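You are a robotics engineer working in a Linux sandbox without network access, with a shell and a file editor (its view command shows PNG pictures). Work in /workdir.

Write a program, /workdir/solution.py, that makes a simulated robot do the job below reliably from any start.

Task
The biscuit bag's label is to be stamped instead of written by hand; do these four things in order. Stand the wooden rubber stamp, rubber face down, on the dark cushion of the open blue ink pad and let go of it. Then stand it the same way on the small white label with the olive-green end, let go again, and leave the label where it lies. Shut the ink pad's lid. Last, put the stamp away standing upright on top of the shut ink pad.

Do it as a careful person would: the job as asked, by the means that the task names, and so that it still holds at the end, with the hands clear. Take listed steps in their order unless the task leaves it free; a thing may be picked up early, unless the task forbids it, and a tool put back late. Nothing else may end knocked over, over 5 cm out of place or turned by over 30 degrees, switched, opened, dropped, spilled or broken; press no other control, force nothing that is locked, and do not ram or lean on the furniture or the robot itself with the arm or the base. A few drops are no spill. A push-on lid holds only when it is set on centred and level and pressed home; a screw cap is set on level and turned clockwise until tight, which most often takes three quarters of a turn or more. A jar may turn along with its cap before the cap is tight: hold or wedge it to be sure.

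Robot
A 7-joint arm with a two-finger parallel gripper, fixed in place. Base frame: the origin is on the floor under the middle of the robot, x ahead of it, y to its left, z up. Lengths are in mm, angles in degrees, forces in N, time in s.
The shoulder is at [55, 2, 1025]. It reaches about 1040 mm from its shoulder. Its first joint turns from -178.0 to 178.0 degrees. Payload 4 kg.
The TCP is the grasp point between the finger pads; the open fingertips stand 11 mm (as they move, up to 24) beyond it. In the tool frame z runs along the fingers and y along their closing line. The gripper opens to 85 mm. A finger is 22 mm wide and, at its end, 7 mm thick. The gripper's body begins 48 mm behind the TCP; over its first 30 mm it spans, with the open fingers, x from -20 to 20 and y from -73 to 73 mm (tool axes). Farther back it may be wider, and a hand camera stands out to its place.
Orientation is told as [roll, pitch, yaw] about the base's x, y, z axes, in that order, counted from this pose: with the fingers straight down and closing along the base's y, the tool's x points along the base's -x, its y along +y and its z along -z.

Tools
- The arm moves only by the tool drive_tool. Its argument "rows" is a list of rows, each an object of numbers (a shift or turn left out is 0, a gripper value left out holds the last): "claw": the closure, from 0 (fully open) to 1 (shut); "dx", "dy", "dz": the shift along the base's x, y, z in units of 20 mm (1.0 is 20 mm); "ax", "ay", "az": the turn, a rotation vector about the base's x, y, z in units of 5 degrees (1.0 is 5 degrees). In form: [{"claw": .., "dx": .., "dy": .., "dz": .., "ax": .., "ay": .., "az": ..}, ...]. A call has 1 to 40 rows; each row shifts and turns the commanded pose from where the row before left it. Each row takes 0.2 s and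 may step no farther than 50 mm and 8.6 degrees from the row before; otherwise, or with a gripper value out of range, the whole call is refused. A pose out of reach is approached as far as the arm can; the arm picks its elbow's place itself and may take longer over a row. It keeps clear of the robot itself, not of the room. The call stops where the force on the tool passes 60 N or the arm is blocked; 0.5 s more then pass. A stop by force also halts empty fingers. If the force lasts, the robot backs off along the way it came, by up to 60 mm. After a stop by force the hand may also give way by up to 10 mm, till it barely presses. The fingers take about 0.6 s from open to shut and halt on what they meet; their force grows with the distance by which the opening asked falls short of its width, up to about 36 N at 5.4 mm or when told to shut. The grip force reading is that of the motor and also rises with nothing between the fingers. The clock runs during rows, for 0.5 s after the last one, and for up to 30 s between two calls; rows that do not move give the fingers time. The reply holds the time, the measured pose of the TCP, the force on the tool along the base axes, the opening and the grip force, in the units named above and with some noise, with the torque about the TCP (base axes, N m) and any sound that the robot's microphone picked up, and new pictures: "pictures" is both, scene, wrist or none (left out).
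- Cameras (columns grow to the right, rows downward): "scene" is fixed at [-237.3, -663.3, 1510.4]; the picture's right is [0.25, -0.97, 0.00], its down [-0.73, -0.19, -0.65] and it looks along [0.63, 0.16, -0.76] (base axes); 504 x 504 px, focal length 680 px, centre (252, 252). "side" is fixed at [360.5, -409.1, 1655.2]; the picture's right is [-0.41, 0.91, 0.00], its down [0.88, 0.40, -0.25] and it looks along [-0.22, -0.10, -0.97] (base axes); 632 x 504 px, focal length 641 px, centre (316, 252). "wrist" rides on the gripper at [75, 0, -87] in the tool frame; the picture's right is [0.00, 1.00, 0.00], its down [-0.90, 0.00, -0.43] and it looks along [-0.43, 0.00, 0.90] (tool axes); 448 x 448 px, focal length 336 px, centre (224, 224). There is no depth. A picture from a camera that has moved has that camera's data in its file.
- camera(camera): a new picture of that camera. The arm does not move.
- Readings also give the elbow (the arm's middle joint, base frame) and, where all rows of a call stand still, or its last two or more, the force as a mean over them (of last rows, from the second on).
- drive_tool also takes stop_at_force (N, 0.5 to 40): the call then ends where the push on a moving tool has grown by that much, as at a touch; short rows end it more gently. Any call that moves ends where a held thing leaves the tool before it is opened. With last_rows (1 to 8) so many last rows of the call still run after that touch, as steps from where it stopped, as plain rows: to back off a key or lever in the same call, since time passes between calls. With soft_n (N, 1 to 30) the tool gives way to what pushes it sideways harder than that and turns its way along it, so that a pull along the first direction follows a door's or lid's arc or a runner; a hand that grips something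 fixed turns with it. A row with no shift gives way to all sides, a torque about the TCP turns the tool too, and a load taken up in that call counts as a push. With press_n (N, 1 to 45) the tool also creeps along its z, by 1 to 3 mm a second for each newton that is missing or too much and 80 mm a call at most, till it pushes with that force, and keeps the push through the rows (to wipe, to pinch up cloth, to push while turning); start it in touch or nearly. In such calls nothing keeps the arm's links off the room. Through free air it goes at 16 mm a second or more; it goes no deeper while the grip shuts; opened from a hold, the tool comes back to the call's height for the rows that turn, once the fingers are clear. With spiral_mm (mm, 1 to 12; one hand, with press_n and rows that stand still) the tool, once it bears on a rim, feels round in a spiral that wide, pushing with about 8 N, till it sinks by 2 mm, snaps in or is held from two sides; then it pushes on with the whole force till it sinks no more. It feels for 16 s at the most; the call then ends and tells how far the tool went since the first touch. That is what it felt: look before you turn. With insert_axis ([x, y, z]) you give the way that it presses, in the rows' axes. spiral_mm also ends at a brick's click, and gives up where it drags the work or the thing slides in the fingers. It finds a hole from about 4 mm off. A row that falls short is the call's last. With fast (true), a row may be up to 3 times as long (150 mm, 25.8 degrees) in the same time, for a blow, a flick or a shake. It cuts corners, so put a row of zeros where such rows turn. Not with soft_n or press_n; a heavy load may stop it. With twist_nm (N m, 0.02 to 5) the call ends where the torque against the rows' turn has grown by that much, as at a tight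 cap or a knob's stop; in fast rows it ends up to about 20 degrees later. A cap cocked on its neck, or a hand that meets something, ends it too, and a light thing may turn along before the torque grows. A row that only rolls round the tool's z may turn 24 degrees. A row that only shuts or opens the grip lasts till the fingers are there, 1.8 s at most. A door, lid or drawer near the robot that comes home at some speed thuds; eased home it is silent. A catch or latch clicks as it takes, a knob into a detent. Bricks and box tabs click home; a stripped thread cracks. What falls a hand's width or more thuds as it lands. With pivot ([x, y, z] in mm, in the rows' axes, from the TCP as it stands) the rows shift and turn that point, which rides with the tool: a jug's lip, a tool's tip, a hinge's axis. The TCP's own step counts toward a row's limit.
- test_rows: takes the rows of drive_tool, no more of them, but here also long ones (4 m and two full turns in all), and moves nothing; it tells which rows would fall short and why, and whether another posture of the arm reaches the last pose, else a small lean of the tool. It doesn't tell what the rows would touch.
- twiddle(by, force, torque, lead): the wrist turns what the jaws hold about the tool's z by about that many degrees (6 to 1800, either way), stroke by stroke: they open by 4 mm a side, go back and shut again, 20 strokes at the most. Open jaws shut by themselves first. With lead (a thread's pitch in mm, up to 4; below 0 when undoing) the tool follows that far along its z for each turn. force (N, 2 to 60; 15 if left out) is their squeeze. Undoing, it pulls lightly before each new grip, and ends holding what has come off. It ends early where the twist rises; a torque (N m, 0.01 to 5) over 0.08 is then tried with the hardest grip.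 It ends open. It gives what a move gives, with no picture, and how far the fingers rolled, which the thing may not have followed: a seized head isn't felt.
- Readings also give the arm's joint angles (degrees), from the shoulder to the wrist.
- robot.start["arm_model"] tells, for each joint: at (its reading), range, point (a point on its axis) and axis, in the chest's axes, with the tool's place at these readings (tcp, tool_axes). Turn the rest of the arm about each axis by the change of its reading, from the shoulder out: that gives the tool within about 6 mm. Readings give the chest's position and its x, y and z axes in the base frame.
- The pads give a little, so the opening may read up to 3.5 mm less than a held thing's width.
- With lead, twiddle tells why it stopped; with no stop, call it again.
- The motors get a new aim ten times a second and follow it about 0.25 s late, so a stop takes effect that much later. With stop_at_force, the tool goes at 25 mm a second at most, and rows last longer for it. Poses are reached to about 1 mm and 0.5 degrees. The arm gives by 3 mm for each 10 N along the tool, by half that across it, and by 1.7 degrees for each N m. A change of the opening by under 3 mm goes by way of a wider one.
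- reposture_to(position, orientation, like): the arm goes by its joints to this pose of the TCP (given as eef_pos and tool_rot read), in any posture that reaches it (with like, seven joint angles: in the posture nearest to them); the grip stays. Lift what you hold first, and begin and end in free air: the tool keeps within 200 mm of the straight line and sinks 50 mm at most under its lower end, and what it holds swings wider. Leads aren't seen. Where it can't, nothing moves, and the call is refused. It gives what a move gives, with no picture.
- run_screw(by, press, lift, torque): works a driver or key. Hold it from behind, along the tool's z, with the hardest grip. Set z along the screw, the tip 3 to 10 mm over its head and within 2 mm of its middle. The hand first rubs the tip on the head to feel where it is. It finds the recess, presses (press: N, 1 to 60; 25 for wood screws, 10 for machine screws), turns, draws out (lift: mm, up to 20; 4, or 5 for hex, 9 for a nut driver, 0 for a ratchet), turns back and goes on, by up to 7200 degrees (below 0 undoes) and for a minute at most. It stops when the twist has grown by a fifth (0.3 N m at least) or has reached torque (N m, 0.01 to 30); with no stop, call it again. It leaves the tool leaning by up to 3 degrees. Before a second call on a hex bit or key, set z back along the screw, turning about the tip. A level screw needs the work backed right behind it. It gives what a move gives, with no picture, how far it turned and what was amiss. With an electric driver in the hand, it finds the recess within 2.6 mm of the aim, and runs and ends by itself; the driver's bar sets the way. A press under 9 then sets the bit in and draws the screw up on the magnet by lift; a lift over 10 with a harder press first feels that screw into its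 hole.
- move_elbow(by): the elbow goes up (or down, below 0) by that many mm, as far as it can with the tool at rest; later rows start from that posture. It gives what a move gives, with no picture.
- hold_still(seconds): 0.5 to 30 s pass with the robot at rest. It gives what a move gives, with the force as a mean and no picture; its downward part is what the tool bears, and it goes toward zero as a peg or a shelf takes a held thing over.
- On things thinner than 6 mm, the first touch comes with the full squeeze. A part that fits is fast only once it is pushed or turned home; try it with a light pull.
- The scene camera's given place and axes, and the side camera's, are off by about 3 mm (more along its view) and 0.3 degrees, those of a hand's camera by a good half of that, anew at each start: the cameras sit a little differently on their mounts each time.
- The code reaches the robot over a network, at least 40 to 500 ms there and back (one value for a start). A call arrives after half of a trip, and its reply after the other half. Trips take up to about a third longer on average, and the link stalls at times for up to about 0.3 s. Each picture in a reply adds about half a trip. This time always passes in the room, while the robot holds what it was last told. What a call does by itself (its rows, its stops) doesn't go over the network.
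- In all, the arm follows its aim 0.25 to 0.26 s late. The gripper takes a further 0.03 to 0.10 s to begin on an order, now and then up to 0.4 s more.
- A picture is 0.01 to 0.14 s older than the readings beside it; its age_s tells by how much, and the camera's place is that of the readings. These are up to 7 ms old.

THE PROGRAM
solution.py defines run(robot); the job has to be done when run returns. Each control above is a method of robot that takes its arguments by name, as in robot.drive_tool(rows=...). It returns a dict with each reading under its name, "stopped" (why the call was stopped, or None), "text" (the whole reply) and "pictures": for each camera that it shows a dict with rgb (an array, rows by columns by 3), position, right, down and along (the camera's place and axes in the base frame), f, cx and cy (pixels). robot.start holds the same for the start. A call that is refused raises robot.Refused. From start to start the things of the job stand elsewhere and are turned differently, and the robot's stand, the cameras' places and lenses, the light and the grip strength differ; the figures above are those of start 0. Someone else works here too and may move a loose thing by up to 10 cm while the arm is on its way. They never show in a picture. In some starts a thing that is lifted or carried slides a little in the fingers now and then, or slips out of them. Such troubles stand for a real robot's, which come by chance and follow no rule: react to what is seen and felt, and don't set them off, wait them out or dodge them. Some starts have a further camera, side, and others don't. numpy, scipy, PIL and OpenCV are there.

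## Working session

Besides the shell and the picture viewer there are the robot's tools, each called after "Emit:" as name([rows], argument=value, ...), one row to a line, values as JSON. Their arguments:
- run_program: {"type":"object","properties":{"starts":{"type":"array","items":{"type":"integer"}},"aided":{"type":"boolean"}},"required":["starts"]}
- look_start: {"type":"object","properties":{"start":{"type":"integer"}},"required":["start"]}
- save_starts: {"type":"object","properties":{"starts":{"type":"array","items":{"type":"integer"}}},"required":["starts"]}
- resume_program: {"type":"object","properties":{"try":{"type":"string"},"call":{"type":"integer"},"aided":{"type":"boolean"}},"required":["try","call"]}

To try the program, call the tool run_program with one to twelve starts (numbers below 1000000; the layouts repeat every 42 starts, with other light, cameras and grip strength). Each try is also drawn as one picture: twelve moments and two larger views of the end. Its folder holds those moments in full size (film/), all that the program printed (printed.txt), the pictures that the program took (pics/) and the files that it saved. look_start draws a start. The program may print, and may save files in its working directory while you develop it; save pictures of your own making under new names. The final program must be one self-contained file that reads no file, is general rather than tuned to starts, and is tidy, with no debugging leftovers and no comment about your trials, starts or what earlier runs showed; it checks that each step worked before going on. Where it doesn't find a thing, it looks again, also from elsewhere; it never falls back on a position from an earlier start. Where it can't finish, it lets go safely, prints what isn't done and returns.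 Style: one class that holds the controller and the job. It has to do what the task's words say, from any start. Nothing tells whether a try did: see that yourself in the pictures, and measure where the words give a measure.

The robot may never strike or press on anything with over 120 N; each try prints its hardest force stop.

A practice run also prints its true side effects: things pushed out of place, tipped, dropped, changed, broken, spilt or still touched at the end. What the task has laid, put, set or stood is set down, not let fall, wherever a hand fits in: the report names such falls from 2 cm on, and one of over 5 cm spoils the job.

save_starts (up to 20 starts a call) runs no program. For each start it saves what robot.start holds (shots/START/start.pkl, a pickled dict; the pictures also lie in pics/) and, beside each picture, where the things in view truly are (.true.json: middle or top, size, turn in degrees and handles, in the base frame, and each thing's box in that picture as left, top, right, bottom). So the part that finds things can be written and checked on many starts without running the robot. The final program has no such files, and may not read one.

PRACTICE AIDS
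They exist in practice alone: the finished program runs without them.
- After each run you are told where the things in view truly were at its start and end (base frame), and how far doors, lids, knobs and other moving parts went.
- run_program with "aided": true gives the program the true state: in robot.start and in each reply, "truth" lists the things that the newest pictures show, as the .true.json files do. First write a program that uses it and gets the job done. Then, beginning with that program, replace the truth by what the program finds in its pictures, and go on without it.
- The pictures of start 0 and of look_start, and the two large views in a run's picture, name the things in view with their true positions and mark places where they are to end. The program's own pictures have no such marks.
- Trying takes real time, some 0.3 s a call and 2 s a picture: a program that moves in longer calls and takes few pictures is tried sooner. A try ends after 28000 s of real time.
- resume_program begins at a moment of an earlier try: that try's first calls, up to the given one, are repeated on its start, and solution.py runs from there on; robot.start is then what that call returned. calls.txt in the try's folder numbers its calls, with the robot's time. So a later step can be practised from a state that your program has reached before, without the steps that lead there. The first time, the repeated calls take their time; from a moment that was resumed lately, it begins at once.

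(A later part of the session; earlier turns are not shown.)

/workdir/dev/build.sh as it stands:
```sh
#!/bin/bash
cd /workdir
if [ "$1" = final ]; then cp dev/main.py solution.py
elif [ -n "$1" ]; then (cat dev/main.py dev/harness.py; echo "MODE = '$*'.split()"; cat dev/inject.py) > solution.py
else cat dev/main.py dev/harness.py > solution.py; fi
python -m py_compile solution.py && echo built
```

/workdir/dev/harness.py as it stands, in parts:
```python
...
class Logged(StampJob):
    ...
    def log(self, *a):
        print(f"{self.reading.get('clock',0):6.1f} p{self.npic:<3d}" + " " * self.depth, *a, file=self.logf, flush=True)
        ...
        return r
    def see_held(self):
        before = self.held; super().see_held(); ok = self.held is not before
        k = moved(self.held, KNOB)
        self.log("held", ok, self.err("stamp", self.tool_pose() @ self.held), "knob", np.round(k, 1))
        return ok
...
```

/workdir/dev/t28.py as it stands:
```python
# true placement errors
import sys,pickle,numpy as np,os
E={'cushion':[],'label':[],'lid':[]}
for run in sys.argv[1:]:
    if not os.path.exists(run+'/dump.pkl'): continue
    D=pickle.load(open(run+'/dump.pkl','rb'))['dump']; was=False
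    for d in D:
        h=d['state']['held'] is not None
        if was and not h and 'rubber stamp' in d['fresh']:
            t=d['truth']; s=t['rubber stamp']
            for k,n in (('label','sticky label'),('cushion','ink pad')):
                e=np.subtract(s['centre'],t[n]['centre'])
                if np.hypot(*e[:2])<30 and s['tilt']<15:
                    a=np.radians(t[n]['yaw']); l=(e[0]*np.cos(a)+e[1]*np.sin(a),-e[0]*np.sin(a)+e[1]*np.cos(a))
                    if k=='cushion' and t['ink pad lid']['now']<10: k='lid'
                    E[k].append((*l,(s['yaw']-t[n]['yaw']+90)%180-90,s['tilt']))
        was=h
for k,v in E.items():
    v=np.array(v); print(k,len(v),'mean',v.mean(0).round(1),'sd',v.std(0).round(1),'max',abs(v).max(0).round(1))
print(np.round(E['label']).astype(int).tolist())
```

Emit:
run_program(starts=[874,875,876,877,878,879,880,881], aided=true)

```text
start 874: the program ran to its end; ended at 61 s after 17 calls; force stops 0; side effects: none; picture: runs/032_start874/film.png
truly, at the start (base frame, mm): rubber stamp middle [57.0, -531.0, 789.0], turned 129.0 degrees; ink pad middle [206.0, -594.0, 757.0], turned 147.0 degrees; sticky label middle [59.0, -711.0, 752.0], turned 81.0 degrees; ink pad lid middle [174.0, -642.0, 788.0], turned to 115.1 degrees (shut 0.0, open 180.0); backing paper middle [59.0, -711.0, 750.0], turned 81.0 degrees; blue marker pen middle [147.0, -838.0, 822.0], turned -102.0 degrees
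truly, at the end (base frame, mm): rubber stamp middle [58.0, -531.0, 789.0], turned 127.0 degrees; ink pad middle [206.0, -594.0, 757.0], turned 147.0 degrees; sticky label middle [59.0, -711.0, 752.0], turned 81.0 degrees; ink pad lid middle [174.0, -642.0, 788.0], turned to 115.1 degrees (shut 0.0, open 180.0); backing paper middle [59.0, -711.0, 750.0], turned 81.0 degrees; blue marker pen middle [147.0, -838.0, 822.0], turned -102.0 degrees; mesh pen holder middle [108.0, -839.0, 796.0], turned -131.0 degrees; blue marker cap middle [136.0, -850.0, 768.0], turned -102.0 degrees; pillow biscuit middle [-120.0, -841.0, 755.0], turned -114.0 degrees; pillow biscuit middle [-102.0, -866.0, 767.0], turned -22.0 degrees; pillow biscuit middle [-111.0, -857.0, 755.0], turned -29.0 degrees; chocolate tart middle [-90.0, -873.0, 756.0], turned -117.0 degrees; pillow biscuit middle [-118.0, -871.0, 755.0], turned -18.0 degrees; pillow biscuit middle [-77.0, -908.0, 755.0], turned -97.0 degrees; biscuit bag middle [-64.0, -924.0, 755.0]
truly, parts that move: ink pad lid turns from 0 (shut) to 180 (open) degrees: 115.1 at the start, 115.1 to 115.1 on the way, 115.1 at the end
Done: find the ink pad, the label and the stamp.
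Stopped: Logged.see_held() got an unexpected keyword argument 'play'. Not done: stand the stamp on the cushion; stand the stamp on the label; shut the lid; stand the stamp on the shut ink pad.

start 875: the program ran to its end; ended at 63 s after 17 calls; force stops 0; side effects: none; picture: runs/032_start875/film.png
truly, at the start (base frame, mm): rubber stamp middle [28.0, -482.0, 789.0], turned 20.0 degrees; ink pad middle [221.0, -417.0, 757.0], turned -128.0 degrees; sticky label middle [117.0, -624.0, 752.0], turned -11.0 degrees; ink pad lid middle [266.0, -452.0, 788.0], turned to 115.1 degrees (shut 0.0, open 180.0); blue marker pen middle [196.0, -718.0, 822.0], turned -102.0 degrees; backing paper middle [117.0, -624.0, 750.0], turned -11.0 degrees; mesh pen holder middle [158.0, -719.0, 796.0], turned -131.0 degrees; blue marker cap middle [185.0, -729.0, 768.0], turned -102.0 degrees
truly, at the end (base frame, mm): rubber stamp middle [48.0, -483.0, 789.0], turned 22.0 degrees; ink pad middle [221.0, -417.0, 757.0], turned -128.0 degrees; sticky label middle [117.0, -624.0, 752.0], turned -11.0 degrees; ink pad lid middle [266.0, -452.0, 788.0], turned to 115.1 degrees (shut 0.0, open 180.0); backing paper middle [117.0, -624.0, 750.0], turned -11.0 degrees; blue marker pen middle [196.0, -718.0, 822.0], turned -102.0 degrees; mesh pen holder middle [158.0, -719.0, 796.0], turned -131.0 degrees; blue marker cap middle [185.0, -729.0, 768.0], turned -102.0 degrees; pillow biscuit middle [-156.0, -805.0, 755.0], turned -114.0 degrees; pillow biscuit middle [-137.0, -831.0, 767.0], turned -22.0 degrees; pillow biscuit middle [-147.0, -822.0, 755.0], turned -29.0 degrees; chocolate tart middle [-126.0, -838.0, 756.0], turned -117.0 degrees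; pillow biscuit middle [-157.0, -841.0, 765.0], turned -13.0 degrees
truly, parts that move: ink pad lid turns from 0 (shut) to 180 (open) degrees: 115.1 at the start, 115.1 to 115.1 on the way, 115.1 at the end
Done: find the ink pad, the label and the stamp.
Stopped: Logged.see_held() got an unexpected keyword argument 'play'. Not done: stand the stamp on the cushion; stand the stamp on the label; shut the lid; stand the stamp on the shut ink pad.

start 876: the program ran to its end; ended at 66 s after 17 calls; force stops 0; side effects: none; picture: runs/032_start876/film.png
truly, at the start (base frame, mm): rubber stamp middle [71.0, -491.0, 789.0], turned 106.0 degrees; ink pad middle [334.0, -685.0, 757.0], turned -79.0 degrees; sticky label middle [110.0, -718.0, 752.0], turned 115.0 degrees; ink pad lid middle [391.0, -674.0, 788.0], turned to 115.1 degrees (shut 0.0, open 180.0); blue marker pen middle [193.0, -793.0, 822.0], turned -102.0 degrees; backing paper middle [110.0, -718.0, 750.0], turned 115.0 degrees
truly, at the end (base frame, mm): rubber stamp middle [89.0, -510.0, 789.0], turned 110.0 degrees; ink pad middle [334.0, -685.0, 757.0], turned -79.0 degrees; sticky label middle [110.0, -718.0, 752.0], turned 115.0 degrees; ink pad lid middle [391.0, -674.0, 788.0], turned to 115.1 degrees (shut 0.0, open 180.0); backing paper middle [110.0, -718.0, 750.0], turned 115.0 degrees; blue marker pen middle [193.0, -793.0, 822.0], turned -102.0 degrees; mesh pen holder middle [154.0, -793.0, 796.0], turned -131.0 degrees; blue marker cap middle [182.0, -804.0, 768.0], turned -102.0 degrees
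truly, parts that move: ink pad lid turns from 0 (shut) to 180 (open) degrees: 115.1 at the start, 115.1 to 115.1 on the way, 115.1 at the end; kitchen scale tare button slides from 0 (shut) to 2 (open) mm: -0 at the start, -0 to -0 on the way, -0 at the end
Done: find the ink pad, the label and the stamp.
Stopped: Logged.see_held() got an unexpected keyword argument 'play'. Not done: stand the stamp on the cushion; stand the stamp on the label; shut the lid; stand the stamp on the shut ink pad.

start 877: the program ran to its end; ended at 74 s after 17 calls; force stops 0; side effects: none; picture: runs/032_start877/film.png
truly, at the start (base frame, mm): rubber stamp middle [432.0, -314.0, 789.0], turned -67.0 degrees; ink pad middle [417.0, -188.0, 757.0], turned 13.0 degrees; sticky label middle [516.0, -556.0, 752.0], turned -132.0 degrees; ink pad lid middle [404.0, -132.0, 788.0], turned to 115.1 degrees (shut 0.0, open 180.0); kitchen scale tare button middle [743.0, 39.0, 769.0], slid to -0.0 (shut 0.0, open 2.0); blue marker pen middle [596.0, -402.0, 822.0], turned -57.0 degrees; tongs middle [600.0, 225.0, 765.0], turned -84.0 degrees; mesh pen holder middle [570.0, -430.0, 796.0], turned -86.0 degrees; blue marker cap middle [596.0, -418.0, 768.0], turned -57.0 degrees; kitchen scale middle [825.0, 100.0, 759.0], turned -86.0 degrees
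truly, at the end (base frame, mm): rubber stamp middle [431.0, -317.0, 789.0], turned -70.0 degrees; ink pad middle [417.0, -188.0, 757.0], turned 13.0 degrees; sticky label middle [516.0, -556.0, 752.0], turned -132.0 degrees; ink pad lid middle [404.0, -132.0, 788.0], turned to 115.1 degrees (shut 0.0, open 180.0); blue marker pen middle [596.0, -402.0, 822.0], turned -57.0 degrees; mesh pen holder middle [570.0, -430.0, 796.0], turned -86.0 degrees; blue marker cap middle [596.0, -418.0, 768.0], turned -57.0 degrees; backing paper middle [516.0, -556.0, 750.0], turned -132.0 degrees; pillow biscuit middle [440.0, -734.0, 767.0], turned 23.0 degrees; pillow biscuit middle [409.0, -729.0, 755.0], turned -69.0 degrees
truly, parts that move: ink pad lid turns from 0 (shut) to 180 (open) degrees: 115.1 at the start, 115.1 to 115.1 on the way, 115.1 at the end; kitchen scale tare button slides from 0 (shut) to 2 (open) mm: -0 at the start, -0 to -0 on the way, -0 at the end
Done: find the ink pad, the label and the stamp.
Stopped: Logged.see_held() got an unexpected keyword argument 'play'. Not done: stand the stamp on the cushion; stand the stamp on the label; shut the lid; stand the stamp on the shut ink pad.

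start 878: the program ran to its end; ended at 66 s after 17 calls; force stops 0; side effects: none; picture: runs/032_start878/film.png
truly, at the start (base frame, mm): rubber stamp middle [62.0, -475.0, 789.0], turned 156.0 degrees; ink pad middle [337.0, -540.0, 757.0], turned 35.0 degrees; sticky label middle [23.0, -641.0, 752.0], turned 110.0 degrees; ink pad lid middle [304.0, -492.0, 788.0], turned to 115.1 degrees (shut 0.0, open 180.0); kitchen scale tare button middle [553.0, -498.0, 769.0], slid to -0.0 (shut 0.0, open 2.0); tongs middle [584.0, -265.0, 765.0], turned -129.0 degrees; blue marker pen middle [108.0, -736.0, 822.0], turned -102.0 degrees; backing paper middle [23.0, -641.0, 750.0], turned 110.0 degrees
truly, at the end (base frame, mm): rubber stamp middle [64.0, -475.0, 789.0], turned 161.0 degrees; ink pad middle [337.0, -540.0, 757.0], turned 35.0 degrees; sticky label middle [23.0, -641.0, 752.0], turned 110.0 degrees; ink pad lid middle [304.0, -492.0, 788.0], turned to 115.1 degrees (shut 0.0, open 180.0); backing paper middle [23.0, -641.0, 750.0], turned 110.0 degrees; blue marker pen middle [108.0, -736.0, 822.0], turned -102.0 degrees; mesh pen holder middle [69.0, -737.0, 796.0], turned -131.0 degrees; blue marker cap middle [97.0, -747.0, 768.0], turned -102.0 degrees
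truly, parts that move: ink pad lid turns from 0 (shut) to 180 (open) degrees: 115.1 at the start, 115.1 to 115.1 on the way, 115.1 at the end; kitchen scale tare button slides from 0 (shut) to 2 (open) mm: -0 at the start, -0 to -0 on the way, -0 at the end
Done: find the ink pad, the label and the stamp.
Stopped: Logged.see_held() got an unexpected keyword argument 'play'. Not done: stand the stamp on the cushion; stand the stamp on the label; shut the lid; stand the stamp on the shut ink pad.

start 879: the program ran to its end; ended at 71 s after 17 calls; force stops 0; side effects: none; picture: runs/032_start879/film.png
truly, at the start (base frame, mm): rubber stamp middle [85.0, -578.0, 789.0], turned 115.0 degrees; ink pad middle [236.0, -545.0, 757.0], turned 14.0 degrees; sticky label middle [44.0, -833.0, 752.0], turned -151.0 degrees; ink pad lid middle [222.0, -489.0, 788.0], turned to 115.1 degrees (shut 0.0, open 180.0); tongs middle [619.0, -300.0, 765.0], turned -129.0 degrees; kitchen scale tare button middle [589.0, -533.0, 769.0], slid to -0.0 (shut 0.0, open 2.0)
truly, at the end (base frame, mm): rubber stamp middle [86.0, -581.0, 789.0], turned 118.0 degrees; ink pad middle [236.0, -545.0, 757.0], turned 14.0 degrees; sticky label middle [44.0, -833.0, 752.0], turned -151.0 degrees; ink pad lid middle [222.0, -489.0, 788.0], turned to 115.1 degrees (shut 0.0, open 180.0); blue marker pen middle [156.0, -758.0, 822.0], turned -102.0 degrees; mesh pen holder middle [118.0, -759.0, 796.0], turned -131.0 degrees; blue marker cap middle [145.0, -769.0, 768.0], turned -102.0 degrees; backing paper middle [44.0, -833.0, 750.0], turned -151.0 degrees; pillow biscuit middle [-172.0, -866.0, 767.0], turned -22.0 degrees; pillow biscuit middle [-191.0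, -841.0, 755.0], turned -114.0 degrees; chocolate tart middle [-161.0, -873.0, 756.0], turned -117.0 degrees; pillow biscuit middle [-182.0, -857.0, 755.0], turned -29.0 degrees; pillow biscuit middle [-189.0, -871.0, 755.0], turned -18.0 degrees; pillow biscuit middle [-147.0, -908.0, 755.0], turned -97.0 degrees; pillow biscuit middle [-192.0, -877.0, 765.0], turned -13.0 degrees; pillow biscuit middle [-165.0, -903.0, 755.0], turned -47.0 degrees
truly, parts that move: ink pad lid turns from 0 (shut) to 180 (open) degrees: 115.1 at the start, 115.1 to 115.1 on the way, 115.1 at the end; kitchen scale tare button slides from 0 (shut) to 2 (open) mm: -0 at the start, -0 to -0 on the way, -0 at the end
Done: find the ink pad, the label and the stamp.
Stopped: Logged.see_held() got an unexpected keyword argument 'play'. Not done: stand the stamp on the cushion; stand the stamp on the label; shut the lid; stand the stamp on the shut ink pad.

start 880: the program ran to its end; ended at 66 s after 17 calls; force stops 0; side effects: none; picture: runs/032_start880/film.png
truly, at the start (base frame, mm): rubber stamp middle [90.0, -490.0, 789.0], turned 6.0 degrees; ink pad middle [335.0, -649.0, 757.0], turned 0.0 degrees; sticky label middle [34.0, -597.0, 752.0], turned 107.0 degrees; ink pad lid middle [335.0, -591.0, 788.0], turned to 115.1 degrees (shut 0.0, open 180.0); blue marker pen middle [195.0, -648.0, 822.0], turned -102.0 degrees; backing paper middle [34.0, -597.0, 750.0], turned 107.0 degrees; mesh pen holder middle [157.0, -649.0, 796.0], turned -131.0 degrees; blue marker cap middle [184.0, -659.0, 768.0], turned -102.0 degrees
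truly, at the end (base frame, mm): rubber stamp middle [89.0, -491.0, 789.0], turned 10.0 degrees; ink pad middle [335.0, -649.0, 757.0], turned 0.0 degrees; sticky label middle [34.0, -597.0, 752.0], turned 107.0 degrees; ink pad lid middle [335.0, -591.0, 788.0], turned to 115.1 degrees (shut 0.0, open 180.0); backing paper middle [34.0, -597.0, 750.0], turned 107.0 degrees; blue marker pen middle [195.0, -648.0, 822.0], turned -102.0 degrees; mesh pen holder middle [157.0, -649.0, 796.0], turned -131.0 degrees; pillow biscuit middle [-191.0, -770.0, 755.0], turned -114.0 degrees; pillow biscuit middle [-172.0, -795.0, 767.0], turned -22.0 degrees; chocolate tart middle [-161.0, -803.0, 756.0], turned -117.0 degrees; pillow biscuit middle [-182.0, -786.0, 755.0], turned -29.0 degrees
truly, parts that move: ink pad lid turns from 0 (shut) to 180 (open) degrees: 115.1 at the start, 115.1 to 115.1 on the way, 115.1 at the end; kitchen scale tare button slides from 0 (shut) to 2 (open) mm: -0 at the start, -0 to -0 on the way, -0 at the end
Done: find the ink pad, the label and the stamp.
Stopped: Logged.see_held() got an unexpected keyword argument 'play'. Not done: stand the stamp on the cushion; stand the stamp on the label; shut the lid; stand the stamp on the shut ink pad.

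start 881: the program ran to its end; ended at 73 s after 17 calls; force stops 0; side effects: none; picture: runs/032_start881/film.png
truly, at the start (base frame, mm): rubber stamp middle [132.0, -552.0, 789.0], turned -139.0 degrees; ink pad middle [199.0, -634.0, 757.0], turned 18.0 degrees; sticky label middle [67.0, -684.0, 752.0], turned -27.0 degrees; ink pad lid middle [182.0, -579.0, 788.0], turned to 115.1 degrees (shut 0.0, open 180.0); blue marker pen middle [149.0, -765.0, 822.0], turned -102.0 degrees; kitchen scale tare button middle [589.0, -533.0, 769.0], slid to -0.0 (shut 0.0, open 2.0); backing paper middle [67.0, -684.0, 750.0], turned -27.0 degrees
truly, at the end (base frame, mm): rubber stamp middle [131.0, -471.0, 789.0], turned -120.0 degrees; ink pad middle [199.0, -634.0, 757.0], turned 18.0 degrees; sticky label middle [67.0, -684.0, 752.0], turned -27.0 degrees; ink pad lid middle [182.0, -579.0, 788.0], turned to 115.1 degrees (shut 0.0, open 180.0); backing paper middle [67.0, -684.0, 750.0], turned -27.0 degrees; blue marker pen middle [149.0, -765.0, 822.0], turned -102.0 degrees; mesh pen holder middle [111.0, -766.0, 796.0], turned -131.0 degrees; blue marker cap middle [138.0, -776.0, 768.0], turned -102.0 degrees
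truly, parts that move: ink pad lid turns from 0 (shut) to 180 (open) degrees: 115.1 at the start, 115.1 to 115.1 on the way, 115.1 at the end; kitchen scale tare button slides from 0 (shut) to 2 (open) mm: -0 at the start, -0 to -0 on the way, -0 at the end
Done: find the ink pad, the label and the stamp.
Stopped: Logged.see_held() got an unexpected keyword argument 'play'. Not done: stand the stamp on the cushion; stand the stamp on the label; shut the lid; stand the stamp on the shut ink pad.
```

```bash
cd /workdir; sed -i 's/def see_held(self):/def see_held(self, **k):/; s/super().see_held();/super().see_held(**k);/' dev/harness.py; rm -rf runs/032_*/pics; dev/build.sh
```

```text
built
```

Emit:
run_program(starts=[881], aided=true)

```text
start 881: the program ran to its end; ended at 194 s after 60 calls; force stops 0; side effects: none; picture: runs/033_start881/film.png
truly, at the start (base frame, mm): rubber stamp middle [132.0, -552.0, 789.0], turned -139.0 degrees; ink pad middle [199.0, -634.0, 757.0], turned 18.0 degrees; sticky label middle [67.0, -684.0, 752.0], turned -27.0 degrees; ink pad lid middle [182.0, -579.0, 788.0], turned to 115.1 degrees (shut 0.0, open 180.0); blue marker pen middle [149.0, -765.0, 822.0], turned -102.0 degrees; kitchen scale tare button middle [589.0, -533.0, 769.0], slid to -0.0 (shut 0.0, open 2.0); backing paper middle [67.0, -684.0, 750.0], turned -27.0 degrees
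truly, at the end (base frame, mm): rubber stamp middle [199.0, -634.0, 805.0], turned -163.0 degrees; ink pad middle [199.0, -636.0, 757.0], turned 18.0 degrees; sticky label middle [67.0, -684.0, 752.0], turned -27.0 degrees; ink pad lid middle [199.0, -636.0, 765.0], turned to -0.0 degrees (shut 0.0, open 180.0); blue marker pen middle [149.0, -765.0, 822.0], turned -102.0 degrees; mesh pen holder middle [111.0, -766.0, 796.0], turned -131.0 degrees; backing paper middle [67.0, -684.0, 750.0], turned -27.0 degrees; blue marker cap middle [138.0, -776.0, 768.0], turned -102.0 degrees
truly, parts that move: ink pad lid turns from 0 (shut) to 180 (open) degrees: 115.1 at the start, -0 to 115.2 on the way, -0 at the end; kitchen scale tare button slides from 0 (shut) to 2 (open) mm: -0 at the start, -0 to -0 on the way, -0 at the end
Done: find the ink pad, the label and the stamp.
Done: stand the stamp on the cushion.
Done: stand the stamp on the label.
Done: shut the lid.
Done: stand the stamp on the shut ink pad.
```

Emit:
run_program(starts=[874,875,876,877,878,879,880,882,883], aided=true)

```text
start 874: the program ran to its end; ended at 156 s after 61 calls; force stops 0; side effects: none; picture: runs/034_start874/film.png
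truly, at the start (base frame, mm): rubber stamp middle [57.0, -531.0, 789.0], turned 129.0 degrees; ink pad middle [206.0, -594.0, 757.0], turned 147.0 degrees; sticky label middle [59.0, -711.0, 752.0], turned 81.0 degrees; ink pad lid middle [174.0, -642.0, 788.0], turned to 115.1 degrees (shut 0.0, open 180.0); backing paper middle [59.0, -711.0, 750.0], turned 81.0 degrees; blue marker pen middle [147.0, -838.0, 822.0], turned -102.0 degrees
truly, at the end (base frame, mm): rubber stamp middle [208.0, -593.0, 805.0], turned 145.0 degrees; ink pad middle [206.0, -594.0, 757.0], turned 147.0 degrees; sticky label middle [59.0, -711.0, 752.0], turned 81.0 degrees; ink pad lid middle [206.0, -594.0, 765.0], turned to -0.0 degrees (shut 0.0, open 180.0); backing paper middle [59.0, -711.0, 750.0], turned 81.0 degrees; blue marker pen middle [147.0, -838.0, 822.0], turned -102.0 degrees; mesh pen holder middle [108.0, -839.0, 796.0], turned -131.0 degrees; blue marker cap middle [136.0, -850.0, 768.0], turned -102.0 degrees; pillow biscuit middle [-102.0, -866.0, 767.0], turned -22.0 degrees; pillow biscuit middle [-120.0, -841.0, 755.0], turned -114.0 degrees; chocolate tart middle [-90.0, -873.0, 756.0], turned -117.0 degrees; pillow biscuit middle [-111.0, -857.0, 755.0], turned -29.0 degrees
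truly, parts that move: ink pad lid turns from 0 (shut) to 180 (open) degrees: 115.1 at the start, -0 to 115.2 on the way, -0 at the end
Done: find the ink pad, the label and the stamp.
Done: stand the stamp on the cushion.
Done: stand the stamp on the label.
Done: shut the lid.
Done: stand the stamp on the shut ink pad.

start 875: the program ran to its end; ended at 162 s after 60 calls; force stops 0; side effects: none; picture: runs/034_start875/film.png
truly, at the start (base frame, mm): rubber stamp middle [28.0, -482.0, 789.0], turned 20.0 degrees; ink pad middle [221.0, -417.0, 757.0], turned -128.0 degrees; sticky label middle [117.0, -624.0, 752.0], turned -11.0 degrees; ink pad lid middle [266.0, -452.0, 788.0], turned to 115.1 degrees (shut 0.0, open 180.0); blue marker pen middle [196.0, -718.0, 822.0], turned -102.0 degrees; backing paper middle [117.0, -624.0, 750.0], turned -11.0 degrees; mesh pen holder middle [158.0, -719.0, 796.0], turned -131.0 degrees; blue marker cap middle [185.0, -729.0, 768.0], turned -102.0 degrees
truly, at the end (base frame, mm): rubber stamp middle [223.0, -415.0, 805.0], turned 50.0 degrees; ink pad middle [220.0, -416.0, 757.0], turned -128.0 degrees; sticky label middle [117.0, -624.0, 752.0], turned -11.0 degrees; ink pad lid middle [220.0, -416.0, 765.0], turned to -0.0 degrees (shut 0.0, open 180.0); backing paper middle [117.0, -624.0, 750.0], turned -11.0 degrees; blue marker pen middle [196.0, -718.0, 822.0], turned -102.0 degrees; mesh pen holder middle [158.0, -719.0, 796.0], turned -131.0 degrees; blue marker cap middle [185.0, -729.0, 768.0], turned -102.0 degrees
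truly, parts that move: ink pad lid turns from 0 (shut) to 180 (open) degrees: 115.1 at the start, -0 to 115.2 on the way, -0 at the end
Done: find the ink pad, the label and the stamp.
Done: stand the stamp on the cushion.
Done: stand the stamp on the label.
Done: shut the lid.
Done: stand the stamp on the shut ink pad.

start 876: the program ran to its end; ended at 258 s after 92 calls; force stops 0; side effects: none; picture: runs/034_start876/film.png
truly, at the start (base frame, mm): rubber stamp middle [71.0, -491.0, 789.0], turned 106.0 degrees; ink pad middle [334.0, -685.0, 757.0], turned -79.0 degrees; sticky label middle [110.0, -718.0, 752.0], turned 115.0 degrees; ink pad lid middle [391.0, -674.0, 788.0], turned to 115.1 degrees (shut 0.0, open 180.0); blue marker pen middle [193.0, -793.0, 822.0], turned -102.0 degrees; backing paper middle [110.0, -718.0, 750.0], turned 115.0 degrees
truly, at the end (base frame, mm): rubber stamp middle [334.0, -686.0, 805.0], turned 102.0 degrees; ink pad middle [332.0, -687.0, 757.0], turned -79.0 degrees; sticky label middle [110.0, -718.0, 752.0], turned 115.0 degrees; ink pad lid middle [332.0, -687.0, 765.0], turned to -0.0 degrees (shut 0.0, open 180.0); blue marker pen middle [193.0, -793.0, 822.0], turned -102.0 degrees; mesh pen holder middle [154.0, -793.0, 796.0], turned -131.0 degrees; blue marker cap middle [182.0, -804.0, 768.0], turned -102.0 degrees; backing paper middle [110.0, -718.0, 750.0], turned 115.0 degrees; kitchen scale tare button middle [624.0, -568.0, 769.0], slid to -0.0 (shut 0.0, open 2.0); kitchen scale middle [725.0, -583.0, 759.0], turned -131.0 degrees
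truly, parts that move: ink pad lid turns from 0 (shut) to 180 (open) degrees: 115.1 at the start, -0 to 115.2 on the way, -0 at the end; kitchen scale tare button slides from 0 (shut) to 2 (open) mm: -0 at the start, -0 to -0 on the way, -0 at the end
Done: find the ink pad, the label and the stamp.
The stamp has left the fingers.
Done: stand the stamp on the cushion.
Done: stand the stamp on the label.
Done: shut the lid.
Done: stand the stamp on the shut ink pad.

start 877: the program ran to its end; ended at 204 s after 60 calls; force stops 0; side effects: none; picture: runs/034_start877/film.png
truly, at the start (base frame, mm): rubber stamp middle [432.0, -314.0, 789.0], turned -67.0 degrees; ink pad middle [417.0, -188.0, 757.0], turned 13.0 degrees; sticky label middle [516.0, -556.0, 752.0], turned -132.0 degrees; ink pad lid middle [404.0, -132.0, 788.0], turned to 115.1 degrees (shut 0.0, open 180.0); kitchen scale tare button middle [743.0, 39.0, 769.0], slid to -0.0 (shut 0.0, open 2.0); blue marker pen middle [596.0, -402.0, 822.0], turned -57.0 degrees; tongs middle [600.0, 225.0, 765.0], turned -84.0 degrees; mesh pen holder middle [570.0, -430.0, 796.0], turned -86.0 degrees; blue marker cap middle [596.0, -418.0, 768.0], turned -57.0 degrees; kitchen scale middle [825.0, 100.0, 759.0], turned -86.0 degrees
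truly, at the end (base frame, mm): rubber stamp middle [418.0, -194.0, 805.0], turned 12.0 degrees; ink pad middle [419.0, -193.0, 757.0], turned 12.0 degrees; sticky label middle [516.0, -556.0, 752.0], turned -132.0 degrees; ink pad lid middle [419.0, -193.0, 765.0], turned to -0.0 degrees (shut 0.0, open 180.0); blue marker pen middle [596.0, -402.0, 822.0], turned -57.0 degrees; mesh pen holder middle [570.0, -430.0, 796.0], turned -86.0 degrees; blue marker cap middle [596.0, -418.0, 768.0], turned -57.0 degrees; kitchen scale tare button middle [743.0, 39.0, 769.0], slid to -0.0 (shut 0.0, open 2.0); backing paper middle [516.0, -556.0, 750.0], turned -132.0 degrees
truly, parts that move: ink pad lid turns from 0 (shut) to 180 (open) degrees: 115.1 at the start, -0 to 115.2 on the way, -0 at the end; kitchen scale tare button slides from 0 (shut) to 2 (open) mm: -0 at the start, -0 to -0 on the way, -0 at the end
Done: find the ink pad, the label and the stamp.
Done: stand the stamp on the cushion.
Done: stand the stamp on the label.
Done: shut the lid.
Done: stand the stamp on the shut ink pad.

start 878: the program ran to its end; ended at 170 s after 62 calls; force stops 0; side effects: none; picture: runs/034_start878/film.png
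truly, at the start (base frame, mm): rubber stamp middle [62.0, -475.0, 789.0], turned 156.0 degrees; ink pad middle [337.0, -540.0, 757.0], turned 35.0 degrees; sticky label middle [23.0, -641.0, 752.0], turned 110.0 degrees; ink pad lid middle [304.0, -492.0, 788.0], turned to 115.1 degrees (shut 0.0, open 180.0); kitchen scale tare button middle [553.0, -498.0, 769.0], slid to -0.0 (shut 0.0, open 2.0); tongs middle [584.0, -265.0, 765.0], turned -129.0 degrees; blue marker pen middle [108.0, -736.0, 822.0], turned -102.0 degrees; backing paper middle [23.0, -641.0, 750.0], turned 110.0 degrees
truly, at the end (base frame, mm): rubber stamp middle [339.0, -541.0, 805.0], turned -146.0 degrees; ink pad middle [339.0, -543.0, 757.0], turned 36.0 degrees; sticky label middle [23.0, -641.0, 752.0], turned 110.0 degrees; ink pad lid middle [339.0, -543.0, 765.0], turned to -0.0 degrees (shut 0.0, open 180.0); blue marker pen middle [108.0, -736.0, 822.0], turned -102.0 degrees; kitchen scale tare button middle [553.0, -498.0, 769.0], slid to -0.0 (shut 0.0, open 2.0); blue marker cap middle [97.0, -747.0, 768.0], turned -102.0 degrees; mesh pen holder middle [69.0, -737.0, 796.0], turned -131.0 degrees; backing paper middle [23.0, -641.0, 750.0], turned 110.0 degrees; kitchen scale middle [654.0, -513.0, 759.0], turned -131.0 degrees; tongs middle [584.0, -265.0, 765.0], turned -129.0 degrees
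truly, parts that move: ink pad lid turns from 0 (shut) to 180 (open) degrees: 115.1 at the start, -0 to 115.2 on the way, -0 at the end; kitchen scale tare button slides from 0 (shut) to 2 (open) mm: -0 at the start, -0 to -0 on the way, -0 at the end
Done: find the ink pad, the label and the stamp.
Done: stand the stamp on the cushion.
Done: stand the stamp on the label.
Done: shut the lid.
Done: stand the stamp on the shut ink pad.

start 879: the program ran to its end; ended at 188 s after 60 calls; force stops 0; side effects: none; picture: runs/034_start879/film.png
truly, at the start (base frame, mm): rubber stamp middle [85.0, -578.0, 789.0], turned 115.0 degrees; ink pad middle [236.0, -545.0, 757.0], turned 14.0 degrees; sticky label middle [44.0, -833.0, 752.0], turned -151.0 degrees; ink pad lid middle [222.0, -489.0, 788.0], turned to 115.1 degrees (shut 0.0, open 180.0); tongs middle [619.0, -300.0, 765.0], turned -129.0 degrees; kitchen scale tare button middle [589.0, -533.0, 769.0], slid to -0.0 (shut 0.0, open 2.0)
truly, at the end (base frame, mm): rubber stamp middle [239.0, -554.0, 805.0], turned 43.0 degrees; ink pad middle [238.0, -555.0, 757.0], turned 13.0 degrees; sticky label middle [46.0, -835.0, 752.0], turned -152.0 degrees; ink pad lid middle [238.0, -555.0, 765.0], turned to -0.0 degrees (shut 0.0, open 180.0); blue marker pen middle [156.0, -758.0, 822.0], turned -102.0 degrees; mesh pen holder middle [118.0, -759.0, 796.0], turned -131.0 degrees; blue marker cap middle [145.0, -769.0, 768.0], turned -102.0 degrees; backing paper middle [46.0, -835.0, 750.0], turned -152.0 degrees; kitchen scale tare button middle [589.0, -533.0, 769.0], slid to -0.0 (shut 0.0, open 2.0)
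truly, parts that move: ink pad lid turns from 0 (shut) to 180 (open) degrees: 115.1 at the start, -0 to 115.2 on the way, -0 at the end; kitchen scale tare button slides from 0 (shut) to 2 (open) mm: -0 at the start, -0 to -0 on the way, -0 at the end
Done: find the ink pad, the label and the stamp.
Done: stand the stamp on the cushion.
Done: stand the stamp on the label.
Done: shut the lid.
Done: stand the stamp on the shut ink pad.

start 880: the program ran to its end; ended at 178 s after 60 calls; force stops 0; side effects: none; picture: runs/034_start880/film.png
truly, at the start (base frame, mm): rubber stamp middle [90.0, -490.0, 789.0], turned 6.0 degrees; ink pad middle [335.0, -649.0, 757.0], turned 0.0 degrees; sticky label middle [34.0, -597.0, 752.0], turned 107.0 degrees; ink pad lid middle [335.0, -591.0, 788.0], turned to 115.1 degrees (shut 0.0, open 180.0); blue marker pen middle [195.0, -648.0, 822.0], turned -102.0 degrees; backing paper middle [34.0, -597.0, 750.0], turned 107.0 degrees; mesh pen holder middle [157.0, -649.0, 796.0], turned -131.0 degrees; blue marker cap middle [184.0, -659.0, 768.0], turned -102.0 degrees
truly, at the end (base frame, mm): rubber stamp middle [334.0, -659.0, 805.0], turned 0.0 degrees; ink pad middle [336.0, -662.0, 757.0], turned 0.0 degrees; sticky label middle [34.0, -597.0, 752.0], turned 107.0 degrees; ink pad lid middle [336.0, -662.0, 765.0], turned to -0.0 degrees (shut 0.0, open 180.0); blue marker pen middle [195.0, -648.0, 822.0], turned -102.0 degrees; mesh pen holder middle [157.0, -649.0, 796.0], turned -131.0 degrees; blue marker cap middle [184.0, -659.0, 768.0], turned -102.0 degrees; backing paper middle [34.0, -597.0, 750.0], turned 107.0 degrees; kitchen scale tare button middle [589.0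, -462.0, 769.0], slid to -0.0 (shut 0.0, open 2.0)
truly, parts that move: ink pad lid turns from 0 (shut) to 180 (open) degrees: 115.1 at the start, -0 to 115.2 on the way, -0 at the end; kitchen scale tare button slides from 0 (shut) to 2 (open) mm: -0 at the start, -0 to -0 on the way, -0 at the end
Done: find the ink pad, the label and the stamp.
Done: stand the stamp on the cushion.
Done: stand the stamp on the label.
Done: shut the lid.
Done: stand the stamp on the shut ink pad.

start 882: the program ran to its end; ended at 193 s after 60 calls; force stops 0; side effects: none; picture: runs/034_start882/film.png
truly, at the start (base frame, mm): rubber stamp middle [117.0, -543.0, 789.0], turned -92.0 degrees; ink pad middle [430.0, -583.0, 757.0], turned -22.0 degrees; sticky label middle [143.0, -717.0, 752.0], turned -125.0 degrees; ink pad lid middle [451.0, -530.0, 788.0], turned to 115.1 degrees (shut 0.0, open 180.0); backing paper middle [143.0, -717.0, 750.0], turned -125.0 degrees; blue marker pen middle [146.0, -839.0, 822.0], turned -102.0 degrees
truly, at the end (base frame, mm): rubber stamp middle [428.0, -582.0, 805.0], turned -22.0 degrees; ink pad middle [430.0, -586.0, 757.0], turned -21.0 degrees; sticky label middle [143.0, -717.0, 752.0], turned -125.0 degrees; ink pad lid middle [430.0, -586.0, 765.0], turned to -0.0 degrees (shut 0.0, open 180.0); kitchen scale tare button middle [659.0, -533.0, 769.0], slid to -0.0 (shut 0.0, open 2.0); backing paper middle [143.0, -717.0, 750.0], turned -125.0 degrees; blue marker pen middle [146.0, -839.0, 822.0], turned -102.0 degrees; kitchen scale middle [760.0, -548.0, 759.0], turned -131.0 degrees; blue marker cap middle [135.0, -850.0, 768.0], turned -102.0 degrees; mesh pen holder middle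 [108.0, -840.0, 796.0], turned -131.0 degrees
truly, parts that move: ink pad lid turns from 0 (shut) to 180 (open) degrees: 115.1 at the start, -0 to 115.2 on the way, -0 at the end; kitchen scale tare button slides from 0 (shut) to 2 (open) mm: -0 at the start, -0 to -0 on the way, -0 at the end
Done: find the ink pad, the label and the stamp.
Done: stand the stamp on the cushion.
Done: stand the stamp on the label.
Done: shut the lid.
Done: stand the stamp on the shut ink pad.

start 883: the program ran to its end; ended at 201 s after 62 calls; force stops 0; side effects: none; picture: runs/034_start883/film.png
truly, at the start (base frame, mm): rubber stamp middle [60.0, -482.0, 789.0], turned -26.0 degrees; ink pad middle [384.0, -805.0, 757.0], turned -42.0 degrees; sticky label middle [63.0, -706.0, 752.0], turned 76.0 degrees; ink pad lid middle [422.0, -763.0, 788.0], turned to 115.1 degrees (shut 0.0, open 180.0); blue marker pen middle [207.0, -778.0, 822.0], turned -102.0 degrees; backing paper middle [63.0, -706.0, 750.0], turned 76.0 degrees; mesh pen holder middle [168.0, -779.0, 796.0], turned -131.0 degrees; blue marker cap middle [196.0, -789.0, 768.0], turned -102.0 degrees
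truly, at the end (base frame, mm): rubber stamp middle [382.0, -805.0, 805.0], turned -41.0 degrees; ink pad middle [383.0, -807.0, 757.0], turned -42.0 degrees; sticky label middle [63.0, -706.0, 752.0], turned 76.0 degrees; ink pad lid middle [383.0, -807.0, 765.0], turned to -0.0 degrees (shut 0.0, open 180.0); blue marker pen middle [207.0, -778.0, 822.0], turned -102.0 degrees; blue marker cap middle [196.0, -789.0, 768.0], turned -102.0 degrees; mesh pen holder middle [168.0, -779.0, 796.0], turned -131.0 degrees; backing paper middle [63.0, -706.0, 750.0], turned 76.0 degrees; kitchen scale tare button middle [624.0, -568.0, 769.0], slid to -0.0 (shut 0.0, open 2.0)
truly, parts that move: ink pad lid turns from 0 (shut) to 180 (open) degrees: 115.1 at the start, -0 to 115.2 on the way, -0 at the end; kitchen scale tare button slides from 0 (shut) to 2 (open) mm: -0 at the start, -0 to -0 on the way, -0 at the end
Done: find the ink pad, the label and the stamp.
Done: stand the stamp on the cushion.
Done: stand the stamp on the label.
Done: shut the lid.
Done: stand the stamp on the shut ink pad.
```

```bash
cd /workdir; cp dev/main.py dev/main_v34.py; python dev/brief.py runs/03[34]_*; python dev/t28.py runs/03[34]_*; python - <<'EOF'
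import glob,re,numpy as np
for r in sorted(glob.glob('runs/03[34]*/log.txt')):
    s=open(r).read(); H=[eval(m) for m in re.findall(r'heights (\[[^\]]*\])',s)]
    a=np.concatenate(H); print(r[5:17],len(a),'rows >35:',(a>35).sum(),'>45:',(a>45).sum(),[max(h) for h in H], 'seeF',len(re.findall('see \w+ False',s)))
EOF
grep -n -B3 -A6 "held thing left" runs/034_start876/log.txt | grep -v loose | cut -c1-200
```

```text
033_start881 lr |cus |lab lid:pressed |lid
034_start874 lr |cus |lab mend lid:pressed |lid
034_start875 lr |cus |lab lid:pressed |lid
034_start876 lr |cus SLIP placeF fallen |cus R(knob,up) fallen |cus |lab lid:pressed |lid
034_start877 lr |cus |lab lid:pressed |lid
034_start878 lr |cus |lab lid:pressed |lid
034_start879 lr |cus |lab lid:pressed |lid
034_start880 lr |cus |lab lid:pressed |lid
034_start882 lr |cus |lab lid:pressed |lid
034_start883 lr |cus |lab lid:pressed |lid
cushion 10 mean [0.1 0.6 4.8 0. ] sd [ 1.5  1.5 16.9  0. ] max [ 2.2  2.6 50.   0. ]
label 10 mean [-2.7 -0.2 -0.8  4. ] sd [0.7 1.2 2.9 0. ] max [4.1 3.  9.  4. ]
lid 10 mean [-1.   1.2  2.4  0. ] sd [1.5 1.5 9.3 0. ] max [ 3.3  3.  30.   0. ]
[[-3, 0, 0, 4], [-2, 0, 0, 4], [-3, -1, -1, 4], [-4, 3, 2, 4], [-2, -1, 0, 4], [-1, -1, -1, 4], [-3, -1, -9, 4], [-3, 1, 0, 4], [-2, -2, 1, 4], [-3, -1, 0, 4]]
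033_start881 77 rows >35: 16 >45: 0 [38, 37, 44, 24, 40, 39] seeF 2
034_start874 74 rows >35: 13 >45: 0 [38, 38, 36, 34, 40, 39] seeF 2
034_start875 80 rows >35: 7 >45: 0 [37, 24, 39, 24, 38, 24] seeF 2
034_start876 136 rows >35: 19 >45: 0 [38, 34, 24, 38, 38, 35, 37, 40, 39] seeF 2
034_start877 100 rows >35: 7 >45: 0 [37, 24, 36, 24, 37, 24] seeF 2
034_start878 104 rows >35: 13 >45: 0 [38, 38, 40, 24, 40, 39] seeF 4
034_start879 101 rows >35: 14 >45: 0 [38, 37, 37, 24, 39, 24] seeF 2
034_start880 121 rows >35: 30 >45: 2 [47, 38, 37, 34, 40, 38] seeF 2
034_start882 96 rows >35: 11 >45: 0 [37, 24, 35, 24, 40, 39] seeF 2
034_start883 113 rows >35: 24 >45: 6 [38, 37, 36, 36, 57, 39] seeF 3
40-  54.4 p10   <pick True 0.7s
41-  54.4 p10   >place cushion 180
42-  54.4 p10    heights [23, 24, 25, 25, 26, 27, 27, 28, 29, 29, 30, 31, 31, 32, 33, 33, 34, 35, 35, 36, 37, 37, 38, 38]
43:  59.2 p12    drive n=24 op=None  -> [ 190.6 -589.1  842.1] z[ 0.39 -0.09 -0.92] roll 76 off 125.9/2.4 w=0.1 g=32.9 F=[0.3, -0.6, 0.0] j=[-111, 55, -43, 78, 16, 48, 63] STOP in row 15: the held thi
44-  59.2 p12   <place False 1.2s
45-  59.2 p12   >put_down
46-  61.5 p13   drive n=6 op=None  -> [ 165.3 -583.5  897.8] z[ 0.39 -0.09 -0.92] roll 79 off 2.1/0.1 w=0.1 g=32.7 F=[1.3, 0.2, -0.1] j=[-114, 50, -45, 76, 14, 55, 65] 
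47-  61.5 p13   >find stamp
48-  61.5 p15      spot stamp ['scene', 'wrist', 'side'] [(0.73, 1.0, [142, -546, 762])]
49-  67.2 p16    drive n=7 op=85.0  -> [  90.6 -527.6  930.6] z[ 0.38 -0.14 -0.91] roll 80 off 1.1/0.1 w=85.1 g=0.1 F=[-0.2, 0.1, -0.3] j=[-128, 41, -48, 88, 8, 52, 66] <stdin>:4: SyntaxWarning: invalid escape sequence '\w'
```

```bash
cd /workdir; dev/build.sh dropx
```

```text
built
```

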